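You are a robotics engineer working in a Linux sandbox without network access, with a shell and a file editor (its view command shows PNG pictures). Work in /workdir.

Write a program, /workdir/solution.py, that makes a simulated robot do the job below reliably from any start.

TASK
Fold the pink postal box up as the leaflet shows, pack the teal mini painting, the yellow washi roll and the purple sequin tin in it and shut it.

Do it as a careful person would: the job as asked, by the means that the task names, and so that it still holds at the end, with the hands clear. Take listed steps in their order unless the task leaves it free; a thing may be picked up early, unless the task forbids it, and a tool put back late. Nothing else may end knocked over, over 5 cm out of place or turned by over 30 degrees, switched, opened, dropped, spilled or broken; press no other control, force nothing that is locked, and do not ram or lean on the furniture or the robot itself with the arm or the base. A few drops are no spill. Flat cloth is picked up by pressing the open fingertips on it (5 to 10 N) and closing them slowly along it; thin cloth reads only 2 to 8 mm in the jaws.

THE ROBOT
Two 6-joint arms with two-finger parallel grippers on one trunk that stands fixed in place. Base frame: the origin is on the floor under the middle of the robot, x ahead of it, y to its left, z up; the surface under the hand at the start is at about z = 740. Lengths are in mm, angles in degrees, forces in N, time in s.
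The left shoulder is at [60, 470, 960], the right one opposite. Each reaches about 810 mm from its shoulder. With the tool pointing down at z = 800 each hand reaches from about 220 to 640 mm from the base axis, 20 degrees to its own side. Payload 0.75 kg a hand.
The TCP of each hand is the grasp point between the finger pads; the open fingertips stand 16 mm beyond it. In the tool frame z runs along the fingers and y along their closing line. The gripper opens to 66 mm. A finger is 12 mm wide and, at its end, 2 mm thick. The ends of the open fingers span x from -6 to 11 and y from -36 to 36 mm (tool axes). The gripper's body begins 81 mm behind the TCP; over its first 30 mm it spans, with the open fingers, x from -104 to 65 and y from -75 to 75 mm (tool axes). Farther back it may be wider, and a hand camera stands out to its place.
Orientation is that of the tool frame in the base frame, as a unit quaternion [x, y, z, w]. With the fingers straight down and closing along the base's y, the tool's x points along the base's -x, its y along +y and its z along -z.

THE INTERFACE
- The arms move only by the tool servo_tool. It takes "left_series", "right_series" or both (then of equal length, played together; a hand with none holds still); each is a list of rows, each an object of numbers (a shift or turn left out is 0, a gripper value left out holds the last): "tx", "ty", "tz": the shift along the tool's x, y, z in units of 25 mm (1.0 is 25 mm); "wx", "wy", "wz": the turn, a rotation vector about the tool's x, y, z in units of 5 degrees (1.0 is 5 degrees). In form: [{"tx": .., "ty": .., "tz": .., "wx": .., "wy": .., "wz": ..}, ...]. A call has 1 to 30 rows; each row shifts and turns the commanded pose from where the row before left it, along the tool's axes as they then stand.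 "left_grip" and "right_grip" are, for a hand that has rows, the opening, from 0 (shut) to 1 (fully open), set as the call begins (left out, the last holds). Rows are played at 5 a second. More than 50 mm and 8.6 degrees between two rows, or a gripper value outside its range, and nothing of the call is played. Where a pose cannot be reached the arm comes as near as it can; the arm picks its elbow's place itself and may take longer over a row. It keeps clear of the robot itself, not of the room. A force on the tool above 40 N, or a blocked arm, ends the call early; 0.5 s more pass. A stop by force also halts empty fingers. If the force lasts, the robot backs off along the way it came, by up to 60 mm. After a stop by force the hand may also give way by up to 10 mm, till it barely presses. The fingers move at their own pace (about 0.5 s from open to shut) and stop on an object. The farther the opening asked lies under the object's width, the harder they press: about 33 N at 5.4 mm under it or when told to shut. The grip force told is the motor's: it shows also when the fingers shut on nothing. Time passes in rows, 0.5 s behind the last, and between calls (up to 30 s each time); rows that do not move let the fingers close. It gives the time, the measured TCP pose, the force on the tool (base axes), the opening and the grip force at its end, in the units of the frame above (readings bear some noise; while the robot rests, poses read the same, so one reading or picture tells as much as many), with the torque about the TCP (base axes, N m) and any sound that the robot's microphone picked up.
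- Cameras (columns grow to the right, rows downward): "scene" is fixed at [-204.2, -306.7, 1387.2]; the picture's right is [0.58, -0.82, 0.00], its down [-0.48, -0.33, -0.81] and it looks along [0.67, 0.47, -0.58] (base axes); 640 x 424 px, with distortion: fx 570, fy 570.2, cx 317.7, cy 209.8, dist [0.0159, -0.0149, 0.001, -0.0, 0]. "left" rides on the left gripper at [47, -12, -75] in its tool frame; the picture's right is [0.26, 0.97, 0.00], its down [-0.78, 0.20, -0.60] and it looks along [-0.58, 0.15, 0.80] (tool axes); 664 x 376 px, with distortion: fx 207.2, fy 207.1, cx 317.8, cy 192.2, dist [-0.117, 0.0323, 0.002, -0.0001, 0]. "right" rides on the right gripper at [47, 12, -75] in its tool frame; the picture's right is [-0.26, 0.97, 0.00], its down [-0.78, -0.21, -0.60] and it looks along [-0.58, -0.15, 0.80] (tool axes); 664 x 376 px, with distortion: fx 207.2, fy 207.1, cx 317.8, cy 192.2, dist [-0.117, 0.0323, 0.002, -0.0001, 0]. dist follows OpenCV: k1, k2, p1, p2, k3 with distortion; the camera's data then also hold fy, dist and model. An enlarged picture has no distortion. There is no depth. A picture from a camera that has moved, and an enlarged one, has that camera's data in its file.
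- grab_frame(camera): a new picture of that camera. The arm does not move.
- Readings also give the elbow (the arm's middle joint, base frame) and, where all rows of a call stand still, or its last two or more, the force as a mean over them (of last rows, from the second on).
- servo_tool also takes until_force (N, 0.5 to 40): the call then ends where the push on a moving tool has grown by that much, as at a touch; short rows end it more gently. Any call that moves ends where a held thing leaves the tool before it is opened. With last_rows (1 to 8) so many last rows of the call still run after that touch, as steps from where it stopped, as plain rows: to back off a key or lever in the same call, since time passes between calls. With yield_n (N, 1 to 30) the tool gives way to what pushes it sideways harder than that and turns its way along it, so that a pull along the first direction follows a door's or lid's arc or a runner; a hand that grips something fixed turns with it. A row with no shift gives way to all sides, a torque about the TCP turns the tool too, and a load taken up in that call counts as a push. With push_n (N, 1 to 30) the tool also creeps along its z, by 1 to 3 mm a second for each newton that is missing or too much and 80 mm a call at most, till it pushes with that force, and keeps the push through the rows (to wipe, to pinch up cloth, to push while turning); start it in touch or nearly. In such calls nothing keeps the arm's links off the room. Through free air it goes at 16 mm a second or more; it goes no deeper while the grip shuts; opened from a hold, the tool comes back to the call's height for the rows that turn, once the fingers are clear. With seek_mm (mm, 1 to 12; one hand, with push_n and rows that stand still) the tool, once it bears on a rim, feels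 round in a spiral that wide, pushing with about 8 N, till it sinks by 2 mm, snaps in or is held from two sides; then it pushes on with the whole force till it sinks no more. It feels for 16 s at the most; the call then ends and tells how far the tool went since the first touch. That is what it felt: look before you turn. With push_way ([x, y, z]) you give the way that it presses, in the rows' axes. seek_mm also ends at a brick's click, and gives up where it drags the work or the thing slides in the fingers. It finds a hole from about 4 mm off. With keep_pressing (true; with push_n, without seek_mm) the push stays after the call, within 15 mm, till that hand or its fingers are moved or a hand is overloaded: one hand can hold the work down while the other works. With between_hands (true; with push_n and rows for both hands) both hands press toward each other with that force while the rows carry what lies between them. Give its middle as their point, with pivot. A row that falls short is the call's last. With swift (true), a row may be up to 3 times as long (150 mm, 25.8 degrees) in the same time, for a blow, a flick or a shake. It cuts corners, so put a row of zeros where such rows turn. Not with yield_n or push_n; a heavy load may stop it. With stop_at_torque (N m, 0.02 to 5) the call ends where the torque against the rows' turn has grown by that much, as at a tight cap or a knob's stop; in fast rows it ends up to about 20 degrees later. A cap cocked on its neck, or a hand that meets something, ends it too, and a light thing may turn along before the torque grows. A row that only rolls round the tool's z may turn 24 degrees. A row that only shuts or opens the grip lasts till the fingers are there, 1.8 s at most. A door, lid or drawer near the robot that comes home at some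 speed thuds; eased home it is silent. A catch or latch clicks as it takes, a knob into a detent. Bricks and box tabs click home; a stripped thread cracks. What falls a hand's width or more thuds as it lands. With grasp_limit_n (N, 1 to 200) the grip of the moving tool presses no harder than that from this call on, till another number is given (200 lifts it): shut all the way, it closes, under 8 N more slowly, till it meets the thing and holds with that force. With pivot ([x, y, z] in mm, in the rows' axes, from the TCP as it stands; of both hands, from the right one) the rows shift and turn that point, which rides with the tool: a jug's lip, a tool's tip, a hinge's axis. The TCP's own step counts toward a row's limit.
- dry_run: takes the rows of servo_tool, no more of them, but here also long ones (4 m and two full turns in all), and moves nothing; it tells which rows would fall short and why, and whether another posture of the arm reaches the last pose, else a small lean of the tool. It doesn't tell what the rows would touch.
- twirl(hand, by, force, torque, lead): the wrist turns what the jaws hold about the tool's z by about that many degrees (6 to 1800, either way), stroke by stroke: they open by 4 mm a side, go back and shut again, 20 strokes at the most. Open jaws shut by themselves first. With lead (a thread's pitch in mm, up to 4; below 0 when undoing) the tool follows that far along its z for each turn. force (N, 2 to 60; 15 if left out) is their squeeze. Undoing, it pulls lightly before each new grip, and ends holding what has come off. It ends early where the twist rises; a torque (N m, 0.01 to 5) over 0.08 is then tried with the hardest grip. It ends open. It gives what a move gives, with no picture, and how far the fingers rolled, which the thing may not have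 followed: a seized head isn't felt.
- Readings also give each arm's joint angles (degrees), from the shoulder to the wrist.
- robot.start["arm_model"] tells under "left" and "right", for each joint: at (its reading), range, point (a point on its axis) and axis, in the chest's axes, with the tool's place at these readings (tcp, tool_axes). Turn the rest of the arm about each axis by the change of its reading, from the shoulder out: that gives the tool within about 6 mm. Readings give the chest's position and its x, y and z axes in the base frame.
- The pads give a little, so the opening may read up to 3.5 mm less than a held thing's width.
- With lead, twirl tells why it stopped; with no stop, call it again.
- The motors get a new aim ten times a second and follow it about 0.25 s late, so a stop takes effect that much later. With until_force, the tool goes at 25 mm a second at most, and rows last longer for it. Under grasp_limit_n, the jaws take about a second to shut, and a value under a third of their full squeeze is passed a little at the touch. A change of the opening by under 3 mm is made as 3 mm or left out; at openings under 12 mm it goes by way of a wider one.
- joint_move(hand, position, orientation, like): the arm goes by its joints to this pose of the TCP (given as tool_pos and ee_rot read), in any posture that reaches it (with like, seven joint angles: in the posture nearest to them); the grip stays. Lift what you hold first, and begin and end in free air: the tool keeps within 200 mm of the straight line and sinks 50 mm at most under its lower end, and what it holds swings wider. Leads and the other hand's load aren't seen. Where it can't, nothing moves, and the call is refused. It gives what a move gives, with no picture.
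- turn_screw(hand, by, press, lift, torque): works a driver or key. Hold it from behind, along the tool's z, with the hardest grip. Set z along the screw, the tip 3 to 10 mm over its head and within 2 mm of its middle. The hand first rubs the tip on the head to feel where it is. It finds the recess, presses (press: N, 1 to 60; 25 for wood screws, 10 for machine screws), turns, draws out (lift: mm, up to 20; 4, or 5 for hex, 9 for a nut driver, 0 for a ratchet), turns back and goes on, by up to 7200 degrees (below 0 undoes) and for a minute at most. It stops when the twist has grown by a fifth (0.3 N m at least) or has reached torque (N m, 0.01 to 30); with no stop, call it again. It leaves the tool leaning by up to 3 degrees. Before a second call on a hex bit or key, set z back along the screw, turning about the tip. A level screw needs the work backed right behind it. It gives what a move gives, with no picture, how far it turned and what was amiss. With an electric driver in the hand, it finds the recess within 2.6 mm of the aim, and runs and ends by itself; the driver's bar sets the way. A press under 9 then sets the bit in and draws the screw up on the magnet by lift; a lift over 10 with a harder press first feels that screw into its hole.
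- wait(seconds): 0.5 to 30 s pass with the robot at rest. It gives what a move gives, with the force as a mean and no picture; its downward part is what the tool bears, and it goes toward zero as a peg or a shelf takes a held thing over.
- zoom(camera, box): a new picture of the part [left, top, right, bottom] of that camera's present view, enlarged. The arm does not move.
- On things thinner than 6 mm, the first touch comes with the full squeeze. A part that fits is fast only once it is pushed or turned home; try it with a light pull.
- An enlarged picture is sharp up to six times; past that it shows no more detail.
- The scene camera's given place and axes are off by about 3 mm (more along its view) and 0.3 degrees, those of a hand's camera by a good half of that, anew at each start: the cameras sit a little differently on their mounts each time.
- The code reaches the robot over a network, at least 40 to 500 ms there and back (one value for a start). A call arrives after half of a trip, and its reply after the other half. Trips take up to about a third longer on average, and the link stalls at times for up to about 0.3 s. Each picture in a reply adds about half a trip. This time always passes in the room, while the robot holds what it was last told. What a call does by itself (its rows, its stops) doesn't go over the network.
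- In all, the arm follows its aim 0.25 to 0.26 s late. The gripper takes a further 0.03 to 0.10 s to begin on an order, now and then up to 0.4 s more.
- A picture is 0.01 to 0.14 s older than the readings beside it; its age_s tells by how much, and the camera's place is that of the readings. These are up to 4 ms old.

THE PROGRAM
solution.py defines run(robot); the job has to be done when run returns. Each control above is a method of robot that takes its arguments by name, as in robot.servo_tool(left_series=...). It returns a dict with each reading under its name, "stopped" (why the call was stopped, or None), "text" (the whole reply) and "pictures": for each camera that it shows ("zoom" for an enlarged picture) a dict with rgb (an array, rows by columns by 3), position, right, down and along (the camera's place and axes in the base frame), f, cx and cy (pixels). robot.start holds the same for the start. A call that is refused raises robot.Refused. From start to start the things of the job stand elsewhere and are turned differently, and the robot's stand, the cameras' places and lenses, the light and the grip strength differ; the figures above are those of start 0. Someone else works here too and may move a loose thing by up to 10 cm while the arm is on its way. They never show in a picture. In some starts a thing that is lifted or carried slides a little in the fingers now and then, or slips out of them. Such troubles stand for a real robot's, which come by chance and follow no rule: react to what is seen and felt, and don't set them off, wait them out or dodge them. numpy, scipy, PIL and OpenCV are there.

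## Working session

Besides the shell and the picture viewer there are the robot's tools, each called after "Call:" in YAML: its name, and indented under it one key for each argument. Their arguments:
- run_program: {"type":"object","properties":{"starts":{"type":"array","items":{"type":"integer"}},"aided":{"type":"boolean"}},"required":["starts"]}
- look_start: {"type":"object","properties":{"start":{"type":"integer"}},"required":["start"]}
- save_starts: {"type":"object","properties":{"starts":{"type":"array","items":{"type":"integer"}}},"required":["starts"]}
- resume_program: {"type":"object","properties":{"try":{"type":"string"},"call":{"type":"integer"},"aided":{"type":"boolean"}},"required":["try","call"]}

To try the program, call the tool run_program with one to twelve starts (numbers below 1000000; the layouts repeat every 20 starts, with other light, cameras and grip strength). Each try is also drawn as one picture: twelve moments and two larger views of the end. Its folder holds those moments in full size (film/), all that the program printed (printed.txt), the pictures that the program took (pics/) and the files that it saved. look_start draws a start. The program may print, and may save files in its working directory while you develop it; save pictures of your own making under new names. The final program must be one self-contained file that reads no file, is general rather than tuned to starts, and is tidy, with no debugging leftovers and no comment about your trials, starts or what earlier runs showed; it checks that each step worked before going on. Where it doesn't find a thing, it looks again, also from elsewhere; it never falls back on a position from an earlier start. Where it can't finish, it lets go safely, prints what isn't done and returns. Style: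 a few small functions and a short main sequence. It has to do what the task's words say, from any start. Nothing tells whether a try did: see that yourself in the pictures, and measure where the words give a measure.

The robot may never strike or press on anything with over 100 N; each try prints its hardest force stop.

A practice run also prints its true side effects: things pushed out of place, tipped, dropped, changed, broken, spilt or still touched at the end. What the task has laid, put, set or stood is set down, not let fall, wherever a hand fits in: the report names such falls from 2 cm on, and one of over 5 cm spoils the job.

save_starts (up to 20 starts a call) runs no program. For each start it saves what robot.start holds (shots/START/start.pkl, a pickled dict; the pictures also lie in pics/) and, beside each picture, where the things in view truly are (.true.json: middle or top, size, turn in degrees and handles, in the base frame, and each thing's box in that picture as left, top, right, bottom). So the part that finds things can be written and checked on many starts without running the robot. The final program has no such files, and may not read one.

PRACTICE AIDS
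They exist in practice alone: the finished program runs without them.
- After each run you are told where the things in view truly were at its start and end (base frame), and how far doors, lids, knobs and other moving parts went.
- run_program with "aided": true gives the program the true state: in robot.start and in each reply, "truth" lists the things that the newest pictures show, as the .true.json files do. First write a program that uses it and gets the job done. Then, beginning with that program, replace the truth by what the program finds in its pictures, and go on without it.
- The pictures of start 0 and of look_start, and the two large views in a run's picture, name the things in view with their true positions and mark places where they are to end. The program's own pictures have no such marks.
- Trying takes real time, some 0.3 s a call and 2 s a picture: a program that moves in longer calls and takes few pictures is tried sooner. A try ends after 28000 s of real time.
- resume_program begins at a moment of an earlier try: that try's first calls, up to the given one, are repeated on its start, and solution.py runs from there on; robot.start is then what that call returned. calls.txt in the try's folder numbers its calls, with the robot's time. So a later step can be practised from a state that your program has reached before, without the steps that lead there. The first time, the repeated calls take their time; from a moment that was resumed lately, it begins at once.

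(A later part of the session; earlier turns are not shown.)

Call:
run_program:
  starts: [1016,1008,1018,1013,1032,1037,1022,1039,1026,1035,1030,1024]
  aided: true

```text
start 1016: the program ran to its end; ended at 1092 s after 407 calls; force stops 4, the hardest at 60 N; side effects: order box roll is still touched; parcel board is still touched; picture: runs/094_start1016/film.png
truly, at the start (base frame, mm): pink postal box middle [406.0, 261.0, 749.0], turned 0.0 degrees; teal mini painting middle [527.0, -29.0, 756.0], turned -43.0 degrees; pink postal box inside top [406.0, 263.0, 751.0], turned 0.0 degrees; yellow washi roll middle [310.0, 74.0, 756.0], turned -155.0 degrees; purple sequin tin middle [384.0, -133.0, 756.0], turned 171.0 degrees; pink postal box left side middle [299.0, 262.0, 749.0], turned to -0.0 degrees (shut 90.0, open 0.0); parcel project board middle [391.0, 268.0, 744.0], turned -90.0 degrees; pink postal box left front ear middle [299.0, 169.0, 749.0], turned to -0.0 degrees (shut 90.0, open 0.0); pink postal box front wall middle [405.0, 159.0, 749.0], turned to -0.0 degrees (shut 90.0, open 0.0); pink postal box left back ear middle [300.0, 354.0, 749.0], turned to 0.0 degrees (shut 90.0, open 0.0); pink postal box back wall middle [406.0, 363.0, 749.0], turned to -0.0 degrees (shut 90.0, open 0.0); pink postal box wall top middle [405.0, 121.0, 749.0], turned to 0.0 degrees (shut 90.0, open 0.0); pink postal box right side middle [512.0, 260.0, 749.0], turned to -0.0 degrees (shut 90.0, open 0.0); pink postal box inner wall middle [405.0, 83.0, 749.0], turned to 0.0 degrees (shut 90.0, open 0.0); pink postal box right front ear middle [512.0, 168.0, 749.0], turned to -0.0 degrees (shut 90.0, open 0.0); pink postal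 box right back ear middle [513.0, 353.0, 749.0], turned to 0.0 degrees (shut 90.0, open 0.0)
truly, at the end (base frame, mm): pink postal box middle [418.0, 72.0, 749.0], turned 4.0 degrees; teal mini painting middle [527.0, -29.0, 756.0], turned -43.0 degrees; yellow washi roll middle [303.0, 74.0, 756.0], turned -158.0 degrees; purple sequin tin middle [385.0, -133.0, 756.0], turned 171.0 degrees; pink postal box wall top middle [422.0, 9.0, 820.0], turned to 86.5 degrees (shut 90.0, open 0.0); pink postal box front wall middle [423.0, 6.0, 785.0], turned to 89.6 degrees (shut 90.0, open 0.0); pink postal box inner wall middle [422.0, 13.0, 785.0], turned to 92.9 degrees (shut 90.0, open 0.0); pink postal box lid flap middle [400.0, 352.0, 808.0], turned to -22.2 degrees (shut 90.0, open 0.0); pink postal box left side middle [347.0, 68.0, 784.0], turned to 90.5 degrees (shut 90.0, open 0.0); pink postal box right side middle [489.0, 77.0, 784.0], turned to 90.5 degrees (shut 90.0, open 0.0); pink postal box left back ear middle [373.0, 132.0, 784.0], turned to 91.8 degrees (shut 90.0, open 0.0); pink postal box right back ear middle [456.0, 137.0, 784.0], turned to 91.8 degrees (shut 90.0, open 0.0); pink postal box lid middle [406.0, 263.0, 791.0], turned to -1.5 degrees (shut 90.0, open 0.0); pink postal box right lid wing middle [472.0, 263.0, 816.0], turned to 91.8 degrees (shut 90.0, open 0.0); parcel project board middle [391.0, 268.0, 744.0], turned -90.0 degrees; pink postal box back wall middle [412.0, 172.0, 761.0], turned to 19.2 degrees (shut 90.0, open 0.0)
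truly, parts that move: pink postal box left side turns from 90 (shut) to 0 (open) degrees: -0 at the start, -0.1 to 148.4 on the way, 90.5 at the end; pink postal box left front ear turns from 90 (shut) to 0 (open) degrees: -0 at the start, -27.8 to 157.5 on the way, 89.6 at the end; pink postal box front wall turns from 90 (shut) to 0 (open) degrees: -0 at the start, -1.3 to 90.4 on the way, 89.6 at the end; pink postal box left back ear turns from 90 (shut) to 0 (open) degrees: 0 at the start, -27.8 to 156.3 on the way, 91.8 at the end; pink postal box back wall turns from 90 (shut) to 0 (open) degrees: -0 at the start, -2.8 to 33.3 on the way, 19.2 at the end; pink postal box wall top turns from 90 (shut) to 0 (open) degrees: 0 at the start, -0.1 to 98.6 on the way, 86.5 at the end; pink postal box right side turns from 90 (shut) to 0 (open) degrees: -0 at the start, -0 to 147.7 on the way, 90.5 at the end; pink postal box inner wall turns from 90 (shut) to 0 (open) degrees: 0 at the start, 0 to 110 on the way, 92.9 at the end
FAILED [340] step 14 fold_flap:1750/fold_flap:1327/bend_by_flap:1315/take:880/travel:374 stopped in row 28 (left hand): the force on the tool passed its limit at 60 N (the readings are from after the
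FAILED [371] step 14 fold_flap:1750/fold_flap:1327/bend_by_flap:1315/take:880/travel:374 stopped in row 26 (left hand): the force on the tool passed its limit at 50 N (the readings are from after the
FAILED [404] step 14 fold_flap:1750/fold_flap:1327/bend_by_flap:1315/take:880/travel:374 stopped in row 26 (left hand): the force on the tool passed its limit at 55 N (the readings are from after the
steps 0:0 1:42 2:90 3:105 4:117 5:132 6:148 7:163 8:179 9:206 10:219 11:259 12:290 13:309 14:329 END call 407 real 1396 s

start 1008: the program ran to its end; ended at 1176 s after 526 calls; force stops 0; side effects: none; picture: runs/094_start1008/film.png
truly, at the start (base frame, mm): pink postal box middle [405.0, 254.0, 749.0], turned 0.0 degrees; teal mini painting middle [356.0, -155.0, 756.0], turned -39.0 degrees; pink postal box inside top [405.0, 256.0, 751.0], turned 0.0 degrees; yellow washi roll middle [383.0, -64.0, 756.0], turned -38.0 degrees; purple sequin tin middle [522.0, -116.0, 756.0], turned -164.0 degrees; parcel project board middle [390.0, 261.0, 744.0], turned -90.0 degrees; pink postal box right side middle [512.0, 255.0, 749.0], turned to -0.0 degrees (shut 90.0, open 0.0); pink postal box front wall middle [406.0, 153.0, 749.0], turned to -0.0 degrees (shut 90.0, open 0.0); pink postal box back wall middle [405.0, 356.0, 749.0], turned to -0.0 degrees (shut 90.0, open 0.0); pink postal box right front ear middle [513.0, 163.0, 749.0], turned to -0.0 degrees (shut 90.0, open 0.0); pink postal box right back ear middle [511.0, 348.0, 749.0], turned to 0.0 degrees (shut 90.0, open 0.0); pink postal box wall top middle [406.0, 114.0, 749.0], turned to 0.0 degrees (shut 90.0, open 0.0); pink postal box left side middle [299.0, 254.0, 749.0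], turned to -0.0 degrees (shut 90.0, open 0.0); pink postal box left front ear middle [300.0, 161.0, 749.0], turned to -0.0 degrees (shut 90.0, open 0.0); pink postal box left back ear middle [298.0, 346.0, 749.0], turned to 0.0 degrees (shut 90.0, open 0.0); pink postal box inner wall middle [407.0, 76.0, 749.0], turned to 0.0 degrees (shut 90.0, open 0.0)
truly, at the end (base frame, mm): teal mini painting middle [383.0, 206.0, 759.0], turned -88.0 degrees; pink postal box inside top [405.0, 228.0, 751.0], turned 0.0 degrees; pink postal box back wall middle [405.0, 294.0, 785.0], turned to 88.2 degrees (shut 90.0, open 0.0); pink postal box lid middle [405.0, 234.0, 820.0], turned to 91.2 degrees (shut 90.0, open 0.0); pink postal box left lid wing middle [339.0, 231.0, 795.0], turned to 91.6 degrees (shut 90.0, open 0.0); pink postal box left side middle [334.0, 227.0, 785.0], turned to 90.4 degrees (shut 90.0, open 0.0); parcel project board middle [391.0, 261.0, 744.0], turned -90.0 degrees; pink postal box right lid wing middle [471.0, 230.0, 795.0], turned to 91.4 degrees (shut 90.0, open 0.0)
truly, parts that move: pink postal box right side turns from 90 (shut) to 0 (open) degrees: -0 at the start, -0 to 147.1 on the way, 89.7 at the end; pink postal box front wall turns from 90 (shut) to 0 (open) degrees: -0 at the start, -2.3 to 90.4 on the way, 89.6 at the end; pink postal box back wall turns from 90 (shut) to 0 (open) degrees: -0 at the start, -2.3 to 90.5 on the way, 88.2 at the end; pink postal box right front ear turns from 90 (shut) to 0 (open) degrees: -0 at the start, -24.8 to 157.7 on the way, 89.6 at the end; pink postal box right back ear turns from 90 (shut) to 0 (open) degrees: 0 at the start, -25 to 159 on the way, 90.1 at the end; pink postal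 box wall top turns from 90 (shut) to 0 (open) degrees: 0 at the start, -0.1 to 97.9 on the way, 83.2 at the end; pink postal box left side turns from 90 (shut) to 0 (open) degrees: -0 at the start, -0 to 147.8 on the way, 90.4 at the end; pink postal box left front ear turns from 90 (shut) to 0 (open) degrees: -0 at the start, -26.9 to 157.8 on the way, 89.6 at the end
FAILED [459] step 18 purple sequin tin pack:1542/carry:1481 the purple sequin tin is not in the left hand
DONE
steps 0:0 1:42 2:90 3:105 4:117 5:132 6:148 7:163 8:179 9:206 10:219 11:259 12:290 13:309 14:329 15:354 16:365 17:401 18:434 19:498 END call 526 real 1485 s

start 1018: the program ran to its end; ended at 1451 s after 481 calls; force stops 0; side effects: none; picture: runs/094_start1018/film.png
truly, at the start (base frame, mm): pink postal box middle [453.0, 237.0, 749.0], turned 1.0 degrees; teal mini painting middle [413.0, -121.0, 756.0], turned 126.0 degrees; pink postal box inside top [453.0, 239.0, 751.0], turned 1.0 degrees; yellow washi roll middle [563.0, -103.0, 756.0], turned 164.0 degrees; purple sequin tin middle [362.0, -36.0, 756.0], turned -64.0 degrees; pink postal box left front ear middle [347.0, 143.0, 749.0], turned to -0.0 degrees (shut 90.0, open 0.0); pink postal box left side middle [346.0, 236.0, 749.0], turned to -0.0 degrees (shut 90.0, open 0.0); pink postal box front wall middle [454.0, 135.0, 749.0], turned to -0.0 degrees (shut 90.0, open 0.0); pink postal box wall top middle [454.0, 97.0, 749.0], turned to 0.0 degrees (shut 90.0, open 0.0); parcel project board middle [438.0, 244.0, 744.0], turned -89.0 degrees; pink postal box inner wall middle [455.0, 59.0, 749.0], turned to 0.0 degrees (shut 90.0, open 0.0); pink postal box left back ear middle [346.0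, 329.0, 749.0], turned to 0.0 degrees (shut 90.0, open 0.0); pink postal box back wall middle [452.0, 339.0, 749.0], turned to -0.0 degrees (shut 90.0, open 0.0); pink postal box right front ear middle [560.0, 146.0, 749.0], turned to -0.0 degrees (shut 90.0, open 0.0); pink postal box right side middle [560.0, 238.0, 749.0], turned to -0.0 degrees (shut 90.0, open 0.0); pink postal box left lid wing middle [359.0, 438.0, 749.0], turned to 0.0 degrees (shut 90.0, open 0.0)
truly, at the end (base frame, mm): pink postal box middle [404.0, 219.0, 749.0], turned -1.0 degrees; teal mini painting middle [351.0, -30.0, 771.0], turned 147.0 degrees; pink postal box inside top [404.0, 221.0, 751.0], turned -1.0 degrees; yellow washi roll middle [563.0, -103.0, 756.0], turned 164.0 degrees; purple sequin tin middle [362.0, -36.0, 756.0], turned -64.0 degrees; pink postal box left lid wing middle [340.0, 411.0, 807.0], turned to 91.4 degrees (shut 90.0, open 0.0); pink postal box left side middle [333.0, 220.0, 785.0], turned to 91.0 degrees (shut 90.0, open 0.0); pink postal box left back ear middle [363.0, 281.0, 784.0], turned to 93.1 degrees (shut 90.0, open 0.0); pink postal box wall top middle [403.0, 156.0, 819.0], turned to 92.8 degrees (shut 90.0, open 0.0); pink postal box left front ear middle [362.0, 156.0, 784.0], turned to 89.6 degrees (shut 90.0, open 0.0); pink postal box lid flap middle [407.0, 475.0, 828.0], turned to 70.5 degrees (shut 90.0, open 0.0); pink postal box lid middle [406.0, 413.0, 783.0], turned to -0.8 degrees (shut 90.0, open 0.0); pink postal box back wall middle [405.0, 320.0, 759.0], turned to 15.0 degrees (shut 90.0, open 0.0); pink postal box inner wall middle [403.0, 159.0, 784.0], turned to 86.6 degrees (shut 90.0, open 0.0); pink postal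 box front wall middle [403.0, 152.0, 785.0], turned to 89.6 degrees (shut 90.0, open 0.0); pink postal box right back ear middle [447.0, 280.0, 785.0], turned to 93.8 degrees (shut 90.0, open 0.0)
truly, parts that move: pink postal box left front ear turns from 90 (shut) to 0 (open) degrees: -0 at the start, -23.6 to 157.4 on the way, 89.6 at the end; pink postal box left side turns from 90 (shut) to 0 (open) degrees: -0 at the start, -0 to 146.7 on the way, 91 at the end; pink postal box front wall turns from 90 (shut) to 0 (open) degrees: -0 at the start, -1.5 to 90.5 on the way, 89.6 at the end; pink postal box wall top turns from 90 (shut) to 0 (open) degrees: 0 at the start, -0.1 to 96.8 on the way, 92.8 at the end; pink postal box inner wall turns from 90 (shut) to 0 (open) degrees: 0 at the start, 0 to 109.9 on the way, 86.6 at the end; pink postal box left back ear turns from 90 (shut) to 0 (open) degrees: 0 at the start, -23.8 to 158.7 on the way, 93.1 at the end; pink postal box back wall turns from 90 (shut) to 0 (open) degrees: -0 at the start, -1.9 to 36.9 on the way, 15 at the end; pink postal box right front ear turns from 90 (shut) to 0 (open) degrees: -0 at the start, -25.2 to 157.7 on the way, 89.6 at the end
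FAILED [417] step 16 teal mini painting pack:1546/carry:1483/travel:374 stopped in row 9 (right hand): the held thing left the tool; the commanded pose is now the measured one
FAILED [451] step 16 teal mini painting pack:1535/spot_things:1688/spot_things:842 the purple sequin tin was not found
FAILED [478] step 16 teal mini painting pack:1535/spot_things:1688/spot_things:842 the purple sequin tin was not found
steps 0:0 1:44 2:98 3:115 4:130 5:147 6:164 7:182 8:199 9:227 10:240 11:283 12:319 13:341 14:363 15:391 16:403 END call 481 real 1645 s

start 1013: the program ran to its end; ended at 1287 s after 521 calls; force stops 0; side effects: none; picture: runs/094_start1013/film.png
truly, at the start (base frame, mm): pink postal box middle [404.0, 235.0, 749.0], turned 1.0 degrees; teal mini painting middle [315.0, -33.0, 756.0], turned -24.0 degrees; pink postal box inside top [404.0, 236.0, 751.0], turned 1.0 degrees; yellow washi roll middle [510.0, 60.0, 756.0], turned 2.0 degrees; purple sequin tin middle [458.0, -110.0, 756.0], turned 47.0 degrees; pink postal box inner wall middle [406.0, 56.0, 749.0], turned to 0.0 degrees (shut 90.0, open 0.0); pink postal box wall top middle [406.0, 94.0, 749.0], turned to 0.0 degrees (shut 90.0, open 0.0); pink postal box front wall middle [405.0, 133.0, 749.0], turned to -0.0 degrees (shut 90.0, open 0.0); pink postal box left front ear middle [299.0, 141.0, 749.0], turned to -0.0 degrees (shut 90.0, open 0.0); pink postal box left side middle [297.0, 233.0, 749.0], turned to -0.0 degrees (shut 90.0, open 0.0); parcel project board middle [389.0, 241.0, 744.0], turned -89.0 degrees; pink postal box left back ear middle [297.0, 326.0, 749.0], turned to 0.0 degrees (shut 90.0, open 0.0); pink postal box right front ear middle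 [512.0, 143.0, 749.0], turned to -0.0 degrees (shut 90.0, open 0.0); pink postal box back wall middle [403.0, 336.0, 749.0], turned to -0.0 degrees (shut 90.0, open 0.0); pink postal box right side middle [511.0, 236.0, 749.0], turned to -0.0 degrees (shut 90.0, open 0.0); pink postal box right back ear middle [510.0, 328.0, 749.0], turned to 0.0 degrees (shut 90.0, open 0.0)
truly, at the end (base frame, mm): pink postal box middle [401.0, 218.0, 749.0], turned 0.0 degrees; pink postal box inside top [401.0, 220.0, 751.0], turned 0.0 degrees; pink postal box back wall middle [401.0, 286.0, 785.0], turned to 88.3 degrees (shut 90.0, open 0.0); pink postal box lid middle [401.0, 225.0, 817.0], turned to 93.7 degrees (shut 90.0, open 0.0); pink postal box left lid wing middle [335.0, 223.0, 792.0], turned to 91.5 degrees (shut 90.0, open 0.0); pink postal box left side middle [330.0, 218.0, 785.0], turned to 90.1 degrees (shut 90.0, open 0.0); parcel project board middle [389.0, 241.0, 744.0], turned -89.0 degrees; pink postal box right lid wing middle [467.0, 223.0, 792.0], turned to 91.7 degrees (shut 90.0, open 0.0); pink postal box wall top middle [401.0, 154.0, 820.0], turned to 84.2 degrees (shut 90.0, open 0.0)
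truly, parts that move: pink postal box inner wall turns from 90 (shut) to 0 (open) degrees: 0 at the start, 0 to 110.4 on the way, 95.1 at the end; pink postal box wall top turns from 90 (shut) to 0 (open) degrees: 0 at the start, -0.1 to 97.7 on the way, 84.2 at the end; pink postal box front wall turns from 90 (shut) to 0 (open) degrees: -0 at the start, -1 to 90.4 on the way, 89.6 at the end; pink postal box left front ear turns from 90 (shut) to 0 (open) degrees: -0 at the start, -27.8 to 157.1 on the way, 89.6 at the end; pink postal box left side turns from 90 (shut) to 0 (open) degrees: -0 at the start, -0 to 148.5 on the way, 90.1 at the end; pink postal box left back ear turns from 90 (shut) to 0 (open) degrees: 0 at the start, -27.8 to 157.8 on the way, 90.4 at the end; pink postal box right front ear turns from 90 (shut) to 0 (open) degrees: -0 at the start, -25 to 158.2 on the way, 89.6 at the end; pink postal box back wall turns from 90 (shut) to 0 (open) degrees: -0 at the start, -2 to 90.4 on the way, 88.3 at the end
DONE
steps 0:0 1:41 2:89 3:104 4:116 5:131 6:147 7:162 8:178 9:205 10:224 11:264 12:295 13:314 14:334 15:359 16:370 17:418 18:457 19:493 END call 521 real 1594 s

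start 1032: the program ran to its end; ended at 1509 s after 555 calls; force stops 0; side effects: none; picture: runs/094_start1032/film.png
truly, at the start (base frame, mm): pink postal box middle [413.0, 68.0, 749.0], turned -1.0 degrees; teal mini painting middle [472.0, -270.0, 756.0], turned -38.0 degrees; pink postal box inside top [413.0, 70.0, 751.0], turned -1.0 degrees; yellow washi roll middle [556.0, -235.0, 756.0], turned -40.0 degrees; purple sequin tin middle [323.0, -183.0, 756.0], turned -18.0 degrees; pink postal box left side middle [306.0, 69.0, 749.0], turned to -0.0 degrees (shut 90.0, open 0.0); pink postal box left front ear middle [305.0, -24.0, 749.0], turned to -0.0 degrees (shut 90.0, open 0.0); pink postal box left back ear middle [307.0, 162.0, 749.0], turned to 0.0 degrees (shut 90.0, open 0.0); parcel project board middle [398.0, 75.0, 744.0], turned -91.0 degrees; pink postal box inner wall middle [411.0, -110.0, 749.0], turned to 0.0 degrees (shut 90.0, open 0.0); pink postal box front wall middle [412.0, -34.0, 749.0], turned to -0.0 degrees (shut 90.0, open 0.0); pink postal box wall top middle [411.0, -72.0, 749.0], turned to 0.0 degrees (shut 90.0, open 0.0); pink postal box back wall middle [414.0, 170.0, 749.0], turned to -0.0 degrees (shut 90.0, open 0.0); pink postal box left lid wing middle [323.0, 270.0, 749.0], turned to 0.0 degrees (shut 90.0, open 0.0); pink postal box right side middle [519.0, 67.0, 749.0], turned to -0.0 degrees (shut 90.0, open 0.0); pink postal box right front ear middle [518.0, -26.0, 749.0], turned to -0.0 degrees (shut 90.0, open 0.0)
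truly, at the end (base frame, mm): pink postal box inside top [402.0, 159.0, 751.0], turned 0.0 degrees
truly, parts that move: pink postal box left side turns from 90 (shut) to 0 (open) degrees: -0 at the start, -0 to 148.3 on the way, 90.5 at the end; pink postal box left front ear turns from 90 (shut) to 0 (open) degrees: -0 at the start, -27.8 to 156.4 on the way, 89.6 at the end; pink postal box left back ear turns from 90 (shut) to 0 (open) degrees: 0 at the start, -27.8 to 157.4 on the way, 90.3 at the end; pink postal box inner wall turns from 90 (shut) to 0 (open) degrees: 0 at the start, 0 to 109.7 on the way, 94.9 at the end; pink postal box front wall turns from 90 (shut) to 0 (open) degrees: -0 at the start, -1.3 to 90.4 on the way, 89.6 at the end; pink postal box wall top turns from 90 (shut) to 0 (open) degrees: 0 at the start, -0.1 to 96.6 on the way, 84.5 at the end; pink postal box back wall turns from 90 (shut) to 0 (open) degrees: -0 at the start, -3.2 to 90.4 on the way, 88.2 at the end; pink postal box left lid wing turns from 90 (shut) to 0 (open) degrees: 0 at the start, 0 to 155 on the way, 91.5 at the end
forced low lid
FAILED [368] step 14 fold_flap:1754/bend_by_flap:1315/take:883 the flap is not in the left hand
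forced low lid
DONE
steps 0:0 1:44 2:96 3:113 4:127 5:144 6:162 7:179 8:196 9:224 10:237 11:280 12:315 13:336 14:358 15:409 16:422 17:458 18:492 19:526 END call 555 real 1875 s

start 1037: the program ran to its end; ended at 1242 s after 492 calls; force stops 0; side effects: none; picture: runs/094_start1037/film.png
truly, at the start (base frame, mm): pink postal box middle [350.0, 184.0, 749.0], turned 0.0 degrees; teal mini painting middle [435.0, -219.0, 756.0], turned -100.0 degrees; pink postal box inside top [350.0, 185.0, 751.0], turned 0.0 degrees; yellow washi roll middle [511.0, -120.0, 753.0], turned -16.0 degrees; purple sequin tin middle [309.0, -106.0, 756.0], turned -25.0 degrees; pink postal box front wall middle [349.0, 82.0, 749.0], turned to -0.0 degrees (shut 90.0, open 0.0); parcel project board middle [335.0, 190.0, 744.0], turned -90.0 degrees; pink postal box wall top middle [349.0, 43.0, 749.0], turned to 0.0 degrees (shut 90.0, open 0.0); pink postal box left front ear middle [243.0, 92.0, 749.0], turned to -0.0 degrees (shut 90.0, open 0.0); pink postal box left side middle [243.0, 185.0, 749.0], turned to -0.0 degrees (shut 90.0, open 0.0); pink postal box inner wall middle [348.0, 6.0, 749.0], turned to 0.0 degrees (shut 90.0, open 0.0); pink postal box right front ear middle [456.0, 90.0, 749.0], turned to -0.0 degrees (shut 90.0, open 0.0); pink postal box right side middle [457.0, 183.0, 749.0], turned to -0.0 degrees (shut 90.0, open 0.0); pink postal box back wall middle [351.0, 285.0, 749.0], turned to -0.0 degrees (shut 90.0, open 0.0); pink postal box left back ear middle [244.0, 277.0, 749.0], turned to 0.0 degrees (shut 90.0, open 0.0); pink postal box right back ear middle [457.0, 276.0, 749.0], turned to 0.0 degrees (shut 90.0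, open 0.0)
truly, at the end (base frame, mm): teal mini painting middle [342.0, 203.0, 759.0], turned -89.0 degrees; folded teal t-shirt middle [521.0, -659.0, 770.0], turned -89.0 degrees; folded teal t-shirt middle [526.0, -654.0, 750.0], turned -91.0 degrees; pink postal box back wall middle [364.0, 289.0, 785.0], turned to 88.2 degrees (shut 90.0, open 0.0); pink postal box lid middle [364.0, 228.0, 820.0], turned to 91.1 degrees (shut 90.0, open 0.0); pink postal box left lid wing middle [297.0, 225.0, 796.0], turned to 90.9 degrees (shut 90.0, open 0.0); pink postal box left side middle [293.0, 221.0, 785.0], turned to 91.0 degrees (shut 90.0, open 0.0); pink postal box right lid wing middle [430.0, 225.0, 796.0], turned to 91.8 degrees (shut 90.0, open 0.0); pink postal box wall top middle [364.0, 158.0, 820.0], turned to 81.2 degrees (shut 90.0, open 0.0); pink postal box right side middle [436.0, 221.0, 785.0], turned to 89.4 degrees (shut 90.0, open 0.0)
truly, parts that move: pink postal box front wall turns from 90 (shut) to 0 (open) degrees: -0 at the start, -1.1 to 90.4 on the way, 89.7 at the end; pink postal box wall top turns from 90 (shut) to 0 (open) degrees: 0 at the start, -0.1 to 97.1 on the way, 81.2 at the end; pink postal box left front ear turns from 90 (shut) to 0 (open) degrees: -0 at the start, -27.8 to 157.1 on the way, 89.6 at the end; pink postal box left side turns from 90 (shut) to 0 (open) degrees: -0 at the start, -0 to 148.3 on the way, 91 at the end; pink postal box inner wall turns from 90 (shut) to 0 (open) degrees: 0 at the start, 0 to 110.5 on the way, 98.1 at the end; pink postal box right front ear turns from 90 (shut) to 0 (open) degrees: -0 at the start, -23.3 to 158.2 on the way, 89.6 at the end; pink postal box right side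 turns from 90 (shut) to 0 (open) degrees: -0 at the start, -0 to 146.5 on the way, 89.4 at the end; pink postal box back wall turns from 90 (shut) to 0 (open) degrees: -0 at the start, -2.5 to 90.4 on the way, 88.2 at the end
forced low lid
DONE
steps 0:0 1:43 2:91 3:106 4:118 5:133 6:149 7:164 8:180 9:207 10:220 11:260 12:291 13:310 14:330 15:352 16:363 17:398 18:431 19:464 END call 492 real 1548 s

start 1022: the program ran to its end; ended at 1159 s after 435 calls; force stops 0; side effects: order box front is still touched; order box inner is still touched; picture: runs/094_start1022/film.png
truly, at the start (base frame, mm): pink postal box middle [464.0, 196.0, 749.0], turned 0.0 degrees; teal mini painting middle [567.0, -118.0, 756.0], turned -128.0 degrees; pink postal box inside top [464.0, 198.0, 751.0], turned 0.0 degrees; yellow washi roll middle [578.0, 19.0, 756.0], turned -15.0 degrees; purple sequin tin middle [459.0, -77.0, 756.0], turned -126.0 degrees; pink postal box left side middle [357.0, 196.0, 749.0], turned to -0.0 degrees (shut 90.0, open 0.0); pink postal box left front ear middle [358.0, 103.0, 749.0], turned to -0.0 degrees (shut 90.0, open 0.0); parcel project board middle [449.0, 203.0, 744.0], turned -90.0 degrees; pink postal box left back ear middle [357.0, 288.0, 749.0], turned to 0.0 degrees (shut 90.0, open 0.0); pink postal box front wall middle [464.0, 94.0, 749.0], turned to -0.0 degrees (shut 90.0, open 0.0); pink postal box back wall middle [463.0, 298.0, 749.0], turned to -0.0 degrees (shut 90.0, open 0.0); pink postal box wall top middle [464.0, 56.0, 749.0], turned to 0.0 degrees (shut 90.0, open 0.0); pink postal box inner wall middle [464.0, 18.0, 749.0], turned to 0.0 degrees (shut 90.0, open 0.0); pink postal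 box right side middle [570.0, 197.0, 749.0], turned to -0.0 degrees (shut 90.0, open 0.0); pink postal box right front ear middle [571.0, 104.0, 749.0], turned to -0.0 degrees (shut 90.0, open 0.0); pink postal box left lid wing middle [371.0, 397.0, 749.0], turned to 0.0 degrees (shut 90.0, open 0.0)
truly, at the end (base frame, mm): pink postal box middle [380.0, 15.0, 758.0], turned -3.0 degrees; teal mini painting middle [567.0, -118.0, 756.0], turned -128.0 degrees; pink postal box inside top [380.0, 16.0, 760.0], turned -3.0 degrees; yellow washi roll middle [578.0, 19.0, 756.0], turned -15.0 degrees; purple sequin tin middle [461.0, -81.0, 756.0], turned -123.0 degrees; pink postal box inner wall middle [377.0, -50.0, 786.0], turned to 96.5 degrees (shut 90.0, open 0.0); pink postal box front wall middle [376.0, -56.0, 784.0], turned to 89.7 degrees (shut 90.0, open 0.0); pink postal box wall top middle [376.0, -57.0, 820.0], turned to 83.9 degrees (shut 90.0, open 0.0); pink postal box left front ear middle [335.0, -51.0, 784.0], turned to 89.6 degrees (shut 90.0, open 0.0); pink postal box right front ear middle [419.0, -55.0, 785.0], turned to 89.6 degrees (shut 90.0, open 0.0); pink postal box lid flap middle [393.0, 259.0, 898.0], turned to -22.2 degrees (shut 90.0, open 0.0); pink postal box left side middle [309.0, 14.0, 793.0], turned to 90.3 degrees (shut 90.0, open 0.0); pink postal box right side middle [452.0, 6.0, 793.0], turned to 89.3 degrees (shut 90.0, open 0.0); pink postal box lid middle [389.0, 182.0, 851.0], turned to -1.4 degrees (shut 90.0, open 0.0); pink postal box left back ear middle [341.0, 73.0, 801.0], turned to 93.1 degrees (shut 90.0, open 0.0); pink postal box right back ear middle [425.0, 68.0, 801.0], turned to 94.0 degrees (shut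 90.0, open 0.0)
truly, parts that move: pink postal box left side turns from 90 (shut) to 0 (open) degrees: -0 at the start, -0 to 147.1 on the way, 90.3 at the end; pink postal box left front ear turns from 90 (shut) to 0 (open) degrees: -0 at the start, -25 to 157.6 on the way, 89.6 at the end; pink postal box left back ear turns from 90 (shut) to 0 (open) degrees: 0 at the start, -25.2 to 157 on the way, 93.1 at the end; pink postal box front wall turns from 90 (shut) to 0 (open) degrees: -0 at the start, -1.5 to 90.4 on the way, 89.7 at the end; pink postal box back wall turns from 90 (shut) to 0 (open) degrees: -0 at the start, -3.1 to 36.1 on the way, 30.4 at the end; pink postal box wall top turns from 90 (shut) to 0 (open) degrees: 0 at the start, -0.1 to 97.5 on the way, 83.9 at the end; pink postal box inner wall turns from 90 (shut) to 0 (open) degrees: 0 at the start, 0 to 110.2 on the way, 96.5 at the end; pink postal box right side turns from 90 (shut) to 0 (open) degrees: -0 at the start, -0 to 146.8 on the way, 89.3 at the end
forced low lid
FAILED [374] step 14 fold_flap:1754/bend_by_flap:1315/take:883 the flap is not in the left hand
forced low lid
FAILED [403] step 14 fold_flap:1754/bend_by_flap:1315/take:883 the flap is not in the left hand
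forced low lid
FAILED [432] step 14 fold_flap:1754/bend_by_flap:1315/take:883 the flap is not in the left hand
steps 0:0 1:44 2:98 3:115 4:130 5:147 6:164 7:182 8:199 9:227 10:240 11:282 12:319 13:341 14:363 END call 435 real 1475 s

start 1039: the program ran to its end; ended at 1275 s after 478 calls; force stops 0; side effects: none; picture: runs/094_start1039/film.png
truly, at the start (base frame, mm): pink postal box middle [370.0, 293.0, 749.0], turned 0.0 degrees; teal mini painting middle [474.0, -48.0, 756.0], turned -106.0 degrees; pink postal box inside top [370.0, 295.0, 751.0], turned 0.0 degrees; yellow washi roll middle [512.0, 37.0, 756.0], turned 109.0 degrees; purple sequin tin middle [481.0, 103.0, 756.0], turned -151.0 degrees; pink postal box right side middle [477.0, 293.0, 749.0], turned to -0.0 degrees (shut 90.0, open 0.0); pink postal box right back ear middle [476.0, 386.0, 749.0], turned to 0.0 degrees (shut 90.0, open 0.0); pink postal box back wall middle [370.0, 395.0, 749.0], turned to -0.0 degrees (shut 90.0, open 0.0); parcel project board middle [355.0, 300.0, 744.0], turned -90.0 degrees; pink postal box right front ear middle [476.0, 201.0, 749.0], turned to -0.0 degrees (shut 90.0, open 0.0); pink postal box front wall middle [370.0, 191.0, 749.0], turned to -0.0 degrees (shut 90.0, open 0.0); pink postal box right lid wing middle [462.0, 495.0, 749.0], turned to 0.0 degrees (shut 90.0, open 0.0); pink postal box left side middle [263.0, 293.0, 749.0], turned to -0.0 degrees (shut 90.0, open 0.0); pink postal box inner wall middle [370.0, 115.0, 749.0], turned to 0.0 degrees (shut 90.0, open 0.0); pink postal box lid middle [370.0, 492.0, 749.0], turned to -0.0 degrees (shut 90.0, open 0.0); pink postal box wall top middle [370.0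, 153.0, 749.0], turned to 0.0 degrees (shut 90.0, open 0.0)
truly, at the end (base frame, mm): pink postal box middle [373.0, 218.0, 749.0], turned 0.0 degrees; teal mini painting middle [352.0, 196.0, 759.0], turned -89.0 degrees; pink postal box back wall middle [373.0, 286.0, 785.0], turned to 88.2 degrees (shut 90.0, open 0.0); pink postal box lid middle [373.0, 226.0, 821.0], turned to 90.7 degrees (shut 90.0, open 0.0); pink postal box left lid wing middle [307.0, 222.0, 796.0], turned to 91.4 degrees (shut 90.0, open 0.0); parcel project board middle [355.0, 300.0, 744.0], turned -90.0 degrees; pink postal box left side middle [302.0, 218.0, 785.0], turned to 90.2 degrees (shut 90.0, open 0.0); folded teal t-shirt middle [521.0, -509.0, 770.0], turned -89.0 degrees; pink postal box right lid wing middle [440.0, 223.0, 796.0], turned to 90.9 degrees (shut 90.0, open 0.0); folded teal t-shirt middle [526.0, -504.0, 750.0], turned -91.0 degrees; pink postal box wall top middle [374.0, 155.0, 820.0], turned to 80.9 degrees (shut 90.0, open 0.0); pink postal box right side middle [444.0, 219.0, 785.0], turned to 90.3 degrees (shut 90.0, open 0.0)
truly, parts that move: pink postal box right side turns from 90 (shut) to 0 (open) degrees: -0 at the start, -0 to 146.3 on the way, 90.3 at the end; pink postal box right back ear turns from 90 (shut) to 0 (open) degrees: 0 at the start, -22.9 to 159.3 on the way, 90.3 at the end; pink postal box back wall turns from 90 (shut) to 0 (open) degrees: -0 at the start, -2.8 to 90.5 on the way, 88.2 at the end; pink postal box right front ear turns from 90 (shut) to 0 (open) degrees: -0 at the start, -22.7 to 158.8 on the way, 89.6 at the end; pink postal box front wall turns from 90 (shut) to 0 (open) degrees: -0 at the start,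 -2.3 to 90.4 on the way, 89.7 at the end; pink postal box right lid wing turns from 90 (shut) to 0 (open) degrees: 0 at the start, -0.3 to 155.1 on the way, 90.9 at the end; pink postal box left side turns from 90 (shut) to 0 (open) degrees: -0 at the start, -0 to 147.9 on the way, 90.2 at the end; pink postal box inner wall turns from 90 (shut) to 0 (open) degrees: 0 at the start, 0 to 110.1 on the way, 98.5 at the end
forced low lid
DONE
steps 0:0 1:40 2:88 3:103 4:115 5:130 6:145 7:160 8:176 9:203 10:216 11:259 12:290 13:309 14:329 15:351 16:362 17:397 18:430 19:450 END call 478 real 1599 s

start 1026: the program ran to its end; ended at 1217 s after 505 calls; force stops 1, the hardest at 40 N; side effects: none; picture: runs/094_start1026/film.png
truly, at the start (base frame, mm): pink postal box middle [456.0, 88.0, 749.0], turned 0.0 degrees; teal mini painting middle [528.0, -248.0, 756.0], turned -18.0 degrees; pink postal box inside top [456.0, 90.0, 751.0], turned 0.0 degrees; yellow washi roll middle [607.0, -195.0, 756.0], turned 98.0 degrees; purple sequin tin middle [344.0, -131.0, 756.0], turned -107.0 degrees; pink postal box inner wall middle [455.0, -90.0, 749.0], turned to 0.0 degrees (shut 90.0, open 0.0); pink postal box left side middle [349.0, 89.0, 749.0], turned to -0.0 degrees (shut 90.0, open 0.0); pink postal box wall top middle [455.0, -52.0, 749.0], turned to 0.0 degrees (shut 90.0, open 0.0); pink postal box left back ear middle [350.0, 181.0, 749.0], turned to 0.0 degrees (shut 90.0, open 0.0); pink postal box left front ear middle [349.0, -4.0, 749.0], turned to -0.0 degrees (shut 90.0, open 0.0); parcel project board middle [441.0, 95.0, 744.0], turned -90.0 degrees; pink postal box front wall middle [455.0, -14.0, 749.0], turned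 to -0.0 degrees (shut 90.0, open 0.0); pink postal box back wall middle [456.0, 190.0, 749.0], turned to -0.0 degrees (shut 90.0, open 0.0); pink postal box left lid wing middle [365.0, 290.0, 749.0], turned to 0.0 degrees (shut 90.0, open 0.0); pink postal box right front ear middle [562.0, -5.0, 749.0], turned to -0.0 degrees (shut 90.0, open 0.0); pink postal box lid middle [457.0, 286.0, 749.0], turned to -0.0 degrees (shut 90.0, open 0.0)
truly, at the end (base frame, mm): pink postal box middle [407.0, 181.0, 749.0], turned 0.0 degrees; pink postal box left back ear middle [364.0, 244.0, 785.0], turned to 89.8 degrees (shut 90.0, open 0.0); pink postal box back wall middle [406.0, 249.0, 785.0], turned to 88.2 degrees (shut 90.0, open 0.0); pink postal box lid middle [407.0, 188.0, 819.0], turned to 92.0 degrees (shut 90.0, open 0.0); pink postal box left lid wing middle [340.0, 185.0, 794.0], turned to 91.0 degrees (shut 90.0, open 0.0); pink postal box left side middle [335.0, 181.0, 785.0], turned to 89.8 degrees (shut 90.0, open 0.0)
truly, parts that move: pink postal box inner wall turns from 90 (shut) to 0 (open) degrees: 0 at the start, 0 to 110.2 on the way, 97.3 at the end; pink postal box left side turns from 90 (shut) to 0 (open) degrees: -0 at the start, -0 to 148.3 on the way, 89.8 at the end; pink postal box wall top turns from 90 (shut) to 0 (open) degrees: 0 at the start, -0.1 to 97.3 on the way, 82.1 at the end; pink postal box left back ear turns from 90 (shut) to 0 (open) degrees: 0 at the start, -27.8 to 156.9 on the way, 89.8 at the end; pink postal box left front ear turns from 90 (shut) to 0 (open) degrees: -0 at the start, -27.8 to 157.1 on the way, 89.6 at the end; pink postal box front wall turns from 90 (shut) to 0 (open) degrees: -0 at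 the start, -1.7 to 90.4 on the way, 89.7 at the end; pink postal box back wall turns from 90 (shut) to 0 (open) degrees: -0 at the start, -3.2 to 90.5 on the way, 88.2 at the end; pink postal box left lid wing turns from 90 (shut) to 0 (open) degrees: 0 at the start, -1.5 to 154.1 on the way, 91 at the end
FAILED [250] step 10 roll_front:1201/latch_front:1184 stopped in row 2 (right hand): the force on the tool passed its limit at 40 N (the readings are from after the
DONE
steps 0:0 1:45 2:93 3:108 4:120 5:135 6:151 7:166 8:182 9:211 10:224 11:268 12:300 13:319 14:339 15:364 16:375 17:410 18:444 19:477 END call 505 real 1501 s

start 1035: the program ran to its end; ended at 1189 s after 496 calls; force stops 0; side effects: none; picture: runs/094_start1035/film.png
truly, at the start (base frame, mm): pink postal box middle [420.0, 93.0, 749.0], turned 0.0 degrees; teal mini painting middle [433.0, -330.0, 754.0], turned 26.0 degrees; pink postal box inside top [420.0, 95.0, 751.0], turned 0.0 degrees; yellow washi roll middle [451.0, -193.0, 756.0], turned -12.0 degrees; purple sequin tin middle [344.0, -188.0, 756.0], turned -44.0 degrees; pink postal box left side middle [313.0, 93.0, 749.0], turned to -0.0 degrees (shut 90.0, open 0.0); parcel project board middle [405.0, 100.0, 744.0], turned -90.0 degrees; pink postal box left front ear middle [314.0, 1.0, 749.0], turned to -0.0 degrees (shut 90.0, open 0.0); pink postal box front wall middle [420.0, -9.0, 749.0], turned to -0.0 degrees (shut 90.0, open 0.0); pink postal box left back ear middle [314.0, 186.0, 749.0], turned to 0.0 degrees (shut 90.0, open 0.0); pink postal box back wall middle [420.0, 195.0, 749.0], turned to -0.0 degrees (shut 90.0, open 0.0); pink postal box wall top middle [420.0, -47.0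, 749.0], turned to 0.0 degrees (shut 90.0, open 0.0); pink postal box right side middle [527.0, 93.0, 749.0], turned to -0.0 degrees (shut 90.0, open 0.0); pink postal box inner wall middle [420.0, -85.0, 749.0], turned to 0.0 degrees (shut 90.0, open 0.0); pink postal box right front ear middle [526.0, 1.0, 749.0], turned to -0.0 degrees (shut 90.0, open 0.0); pink postal box right back ear middle [526.0, 186.0, 749.0], turned to 0.0 degrees (shut 90.0, open 0.0)
truly, at the end (base frame, mm): pink postal box middle [397.0, 180.0, 749.0], turned 0.0 degrees; pink postal box inside top [397.0, 181.0, 751.0], turned 0.0 degrees; pink postal box left back ear middle [356.0, 243.0, 784.0], turned to 90.4 degrees (shut 90.0, open 0.0); pink postal box back wall middle [397.0, 247.0, 785.0], turned to 88.3 degrees (shut 90.0, open 0.0); pink postal box lid middle [397.0, 187.0, 819.0], turned to 92.3 degrees (shut 90.0, open 0.0); pink postal box left lid wing middle [331.0, 184.0, 794.0], turned to 91.2 degrees (shut 90.0, open 0.0); pink postal box left side middle [326.0, 180.0, 785.0], turned to 90.3 degrees (shut 90.0, open 0.0)
truly, parts that move: pink postal box left side turns from 90 (shut) to 0 (open) degrees: -0 at the start, -0 to 147.6 on the way, 90.3 at the end; pink postal box left front ear turns from 90 (shut) to 0 (open) degrees: -0 at the start, -26.5 to 157.8 on the way, 89.6 at the end; pink postal box front wall turns from 90 (shut) to 0 (open) degrees: -0 at the start, -2.1 to 90.4 on the way, 89.6 at the end; pink postal box left back ear turns from 90 (shut) to 0 (open) degrees: 0 at the start, -26.7 to 157.3 on the way, 90.4 at the end; pink postal box back wall turns from 90 (shut) to 0 (open) degrees: -0 at the start, -3.2 to 90.5 on the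 way, 88.3 at the end; pink postal box wall top turns from 90 (shut) to 0 (open) degrees: 0 at the start, -0.1 to 97.9 on the way, 94.6 at the end; pink postal box right side turns from 90 (shut) to 0 (open) degrees: -0 at the start, -0 to 146.9 on the way, 89.9 at the end; pink postal box inner wall turns from 90 (shut) to 0 (open) degrees: 0 at the start, 0 to 110.2 on the way, 84.8 at the end
DONE
steps 0:0 1:44 2:92 3:107 4:119 5:134 6:150 7:165 8:181 9:208 10:221 11:261 12:292 13:311 14:331 15:356 16:367 17:402 18:435 19:468 END call 496 real 1491 s

start 1030: the program ran to its end; ended at 1410 s after 548 calls; force stops 1, the hardest at 40 N; side effects: none; picture: runs/094_start1030/film.png
truly, at the start (base frame, mm): pink postal box middle [358.0, 238.0, 749.0], turned 2.0 degrees; teal mini painting middle [402.0, -25.0, 756.0], turned -95.0 degrees; pink postal box inside top [358.0, 239.0, 751.0], turned 2.0 degrees; yellow washi roll middle [353.0, -100.0, 756.0], turned 103.0 degrees; purple sequin tin middle [428.0, -187.0, 752.0], turned 37.0 degrees; pink postal box front wall middle [361.0, 136.0, 749.0], turned to -0.0 degrees (shut 90.0, open 0.0); pink postal box wall top middle [362.0, 98.0, 749.0], turned to 0.0 degrees (shut 90.0, open 0.0); pink postal box left front ear middle [254.0, 142.0, 749.0], turned to -0.0 degrees (shut 90.0, open 0.0); pink postal box inner wall middle [363.0, 60.0, 749.0], turned to 0.0 degrees (shut 90.0, open 0.0); pink postal box left side middle [251.0, 235.0, 749.0], turned to -0.0 degrees (shut 90.0, open 0.0); parcel project board middle [343.0, 244.0, 744.0], turned -88.0 degrees; pink postal box right front ear middle [467.0, 148.0, 749.0], turned to -0.0 degrees (shut 90.0, open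 0.0); pink postal box right side middle [464.0, 241.0, 749.0], turned to -0.0 degrees (shut 90.0, open 0.0); pink postal box left back ear middle [249.0, 328.0, 749.0], turned to 0.0 degrees (shut 90.0, open 0.0); pink postal box back wall middle [355.0, 340.0, 749.0], turned to -0.0 degrees (shut 90.0, open 0.0); pink postal box right back ear middle [462.0, 334.0, 749.0], turned to 0.0 degrees (shut 90.0, open 0.0)
truly, at the end (base frame, mm): pink postal box middle [358.0, 217.0, 750.0], turned -1.0 degrees; pink postal box left lid wing middle [291.0, 222.0, 792.0], turned to 90.6 degrees (shut 90.0, open 0.0); pink postal box left side middle [287.0, 217.0, 785.0], turned to 90.3 degrees (shut 90.0, open 0.0); pink postal box left back ear middle [317.0, 280.0, 784.0], turned to 90.0 degrees (shut 90.0, open 0.0); pink postal box lid middle [358.0, 224.0, 817.0], turned to 93.8 degrees (shut 90.0, open 0.0); pink postal box back wall middle [359.0, 284.0, 785.0], turned to 88.3 degrees (shut 90.0, open 0.0); pink postal box wall top middle [357.0, 153.0, 819.0], turned to 94.8 degrees (shut 90.0, open 0.0); pink postal box lid flap middle [357.0, 161.0, 785.0], turned to 86.1 degrees (shut 90.0, open 0.0); pink postal box inner wall middle [357.0, 157.0, 784.0], turned to 84.6 degrees (shut 90.0, open 0.0); pink postal box front wall middle [357.0, 150.0, 785.0], turned to 89.6 degrees (shut 90.0, open 0.0); parcel project board middle [342.0, 244.0, 744.0], turned -88.0 degrees; pink postal box right lid wing middle [424.0, 221.0, 792.0], turned to 91.5 degrees (shut 90.0, open 0.0); pink postal box right side middle [429.0, 216.0, 785.0], turned to 90.6 degrees (shut 90.0, open 0.0); folded teal t-shirt middle [521.0, -559.0, 770.0], turned -89.0 degrees
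truly, parts that move: pink postal box front wall turns from 90 (shut) to 0 (open) degrees: -0 at the start, -2.3 to 90.4 on the way, 89.6 at the end; pink postal box wall top turns from 90 (shut) to 0 (open) degrees: 0 at the start, -0.1 to 97.6 on the way, 94.8 at the end; pink postal box left front ear turns from 90 (shut) to 0 (open) degrees: -0 at the start, -26.5 to 156.5 on the way, 89.6 at the end; pink postal box inner wall turns from 90 (shut) to 0 (open) degrees: 0 at the start, 0 to 110.3 on the way, 84.6 at the end; pink postal box left side turns from 90 (shut) to 0 (open) degrees: -0 at the start, -0 to 147.6 on the way, 90.3 at the end; pink postal box right front ear turns from 90 (shut) to 0 (open) degrees: -0 at the start, -25.1 to 157.9 on the way, 89.6 at the end; pink postal box right side turns from 90 (shut) to 0 (open) degrees: -0 at the start, -0.1 to 147.2 on the way, 90.6 at the end; pink postal box left back ear turns from 90 (shut) to 0 (open) degrees: 0 at the start, -26.7 to 158.2 on the way, 90 at the end
FAILED [260] step 10 roll_front:1201/latch_front:1182 stopped in row 18 (right hand): the force on the tool passed its limit at 40 N (the readings are from after th
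FAILED [480] step 18 purple sequin tin pack:1546/carry:1481 the purple sequin tin is not in the right hand
DONE
steps 0:0 1:42 2:94 3:111 4:126 5:143 6:160 7:177 8:194 9:222 10:235 11:278 12:314 13:336 14:358 15:386 16:398 17:434 18:468 19:520 END call 548 real 1689 s

start 1024: the program ran to its end; ended at 1317 s after 500 calls; force stops 0; side effects: none; picture: runs/094_start1024/film.png
truly, at the start (base frame, mm): pink postal box middle [457.0, 131.0, 749.0], turned 0.0 degrees; teal mini painting middle [581.0, -217.0, 756.0], turned -52.0 degrees; pink postal box inside top [457.0, 133.0, 751.0], turned 0.0 degrees; yellow washi roll middle [563.0, -99.0, 756.0], turned -47.0 degrees; purple sequin tin middle [399.0, -202.0, 756.0], turned 160.0 degrees; pink postal box left side middle [350.0, 131.0, 749.0], turned to -0.0 degrees (shut 90.0, open 0.0); pink postal box left back ear middle [350.0, 224.0, 749.0], turned to 0.0 degrees (shut 90.0, open 0.0); parcel project board middle [442.0, 138.0, 744.0], turned -90.0 degrees; pink postal box back wall middle [457.0, 233.0, 749.0], turned to -0.0 degrees (shut 90.0, open 0.0); pink postal box left front ear middle [350.0, 39.0, 749.0], turned to -0.0 degrees (shut 90.0, open 0.0); pink postal box front wall middle [457.0, 30.0, 749.0], turned to -0.0 degrees (shut 90.0, open 0.0); pink postal box left lid wing middle [365.0, 333.0, 749.0], turned to 0.0 degrees (shut 90.0, open 0.0); pink postal box wall top middle [457.0, -9.0, 749.0], turned to 0.0 degrees (shut 90.0, open 0.0); pink postal box right side middle [563.0, 131.0, 749.0], turned to -0.0 degrees (shut 90.0, open 0.0); pink postal box lid middle [457.0, 330.0, 749.0], turned to -0.0 degrees (shut 90.0, open 0.0); pink postal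 box right back ear middle [563.0, 224.0, 749.0], turned to 0.0 degrees (shut 90.0, open 0.0)
truly, at the end (base frame, mm): pink postal box middle [402.0, 214.0, 750.0], turned 0.0 degrees; pink postal box back wall middle [403.0, 281.0, 785.0], turned to 88.3 degrees (shut 90.0, open 0.0); pink postal box lid middle [403.0, 221.0, 817.0], turned to 93.6 degrees (shut 90.0, open 0.0); pink postal box left lid wing middle [336.0, 219.0, 793.0], turned to 90.9 degrees (shut 90.0, open 0.0); pink postal box left side middle [331.0, 214.0, 785.0], turned to 90.5 degrees (shut 90.0, open 0.0)
truly, parts that move: pink postal box left side turns from 90 (shut) to 0 (open) degrees: -0 at the start, -0 to 147.2 on the way, 90.5 at the end; pink postal box left back ear turns from 90 (shut) to 0 (open) degrees: 0 at the start, -25.5 to 157.7 on the way, 90.3 at the end; pink postal box back wall turns from 90 (shut) to 0 (open) degrees: -0 at the start, -3.2 to 90.5 on the way, 88.3 at the end; pink postal box left front ear turns from 90 (shut) to 0 (open) degrees: -0 at the start, -25.3 to 157.3 on the way, 89.6 at the end; pink postal box front wall turns from 90 (shut) to 0 (open) degrees: -0 at the start, -1.4 to 90.4 on the way, 89.6 at the end; pink postal box left lid wing turns from 90 (shut) to 0 (open) degrees: 0 at the start, 0 to 154.6 on the way, 90.9 at the end; pink postal box wall top turns from 90 (shut) to 0 (open) degrees: 0 at the start, -0.1 to 98 on the way, 94.8 at the end; pink postal box right side turns from 90 (shut) to 0 (open) degrees: -0 at the start, -0 to 146.4 on the way, 89.8 at the end
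DONE
steps 0:0 1:44 2:92 3:107 4:119 5:134 6:150 7:165 8:181 9:210 10:223 11:264 12:296 13:315 14:335 15:360 16:371 17:406 18:439 19:472 END call 500 real 1616 s
```

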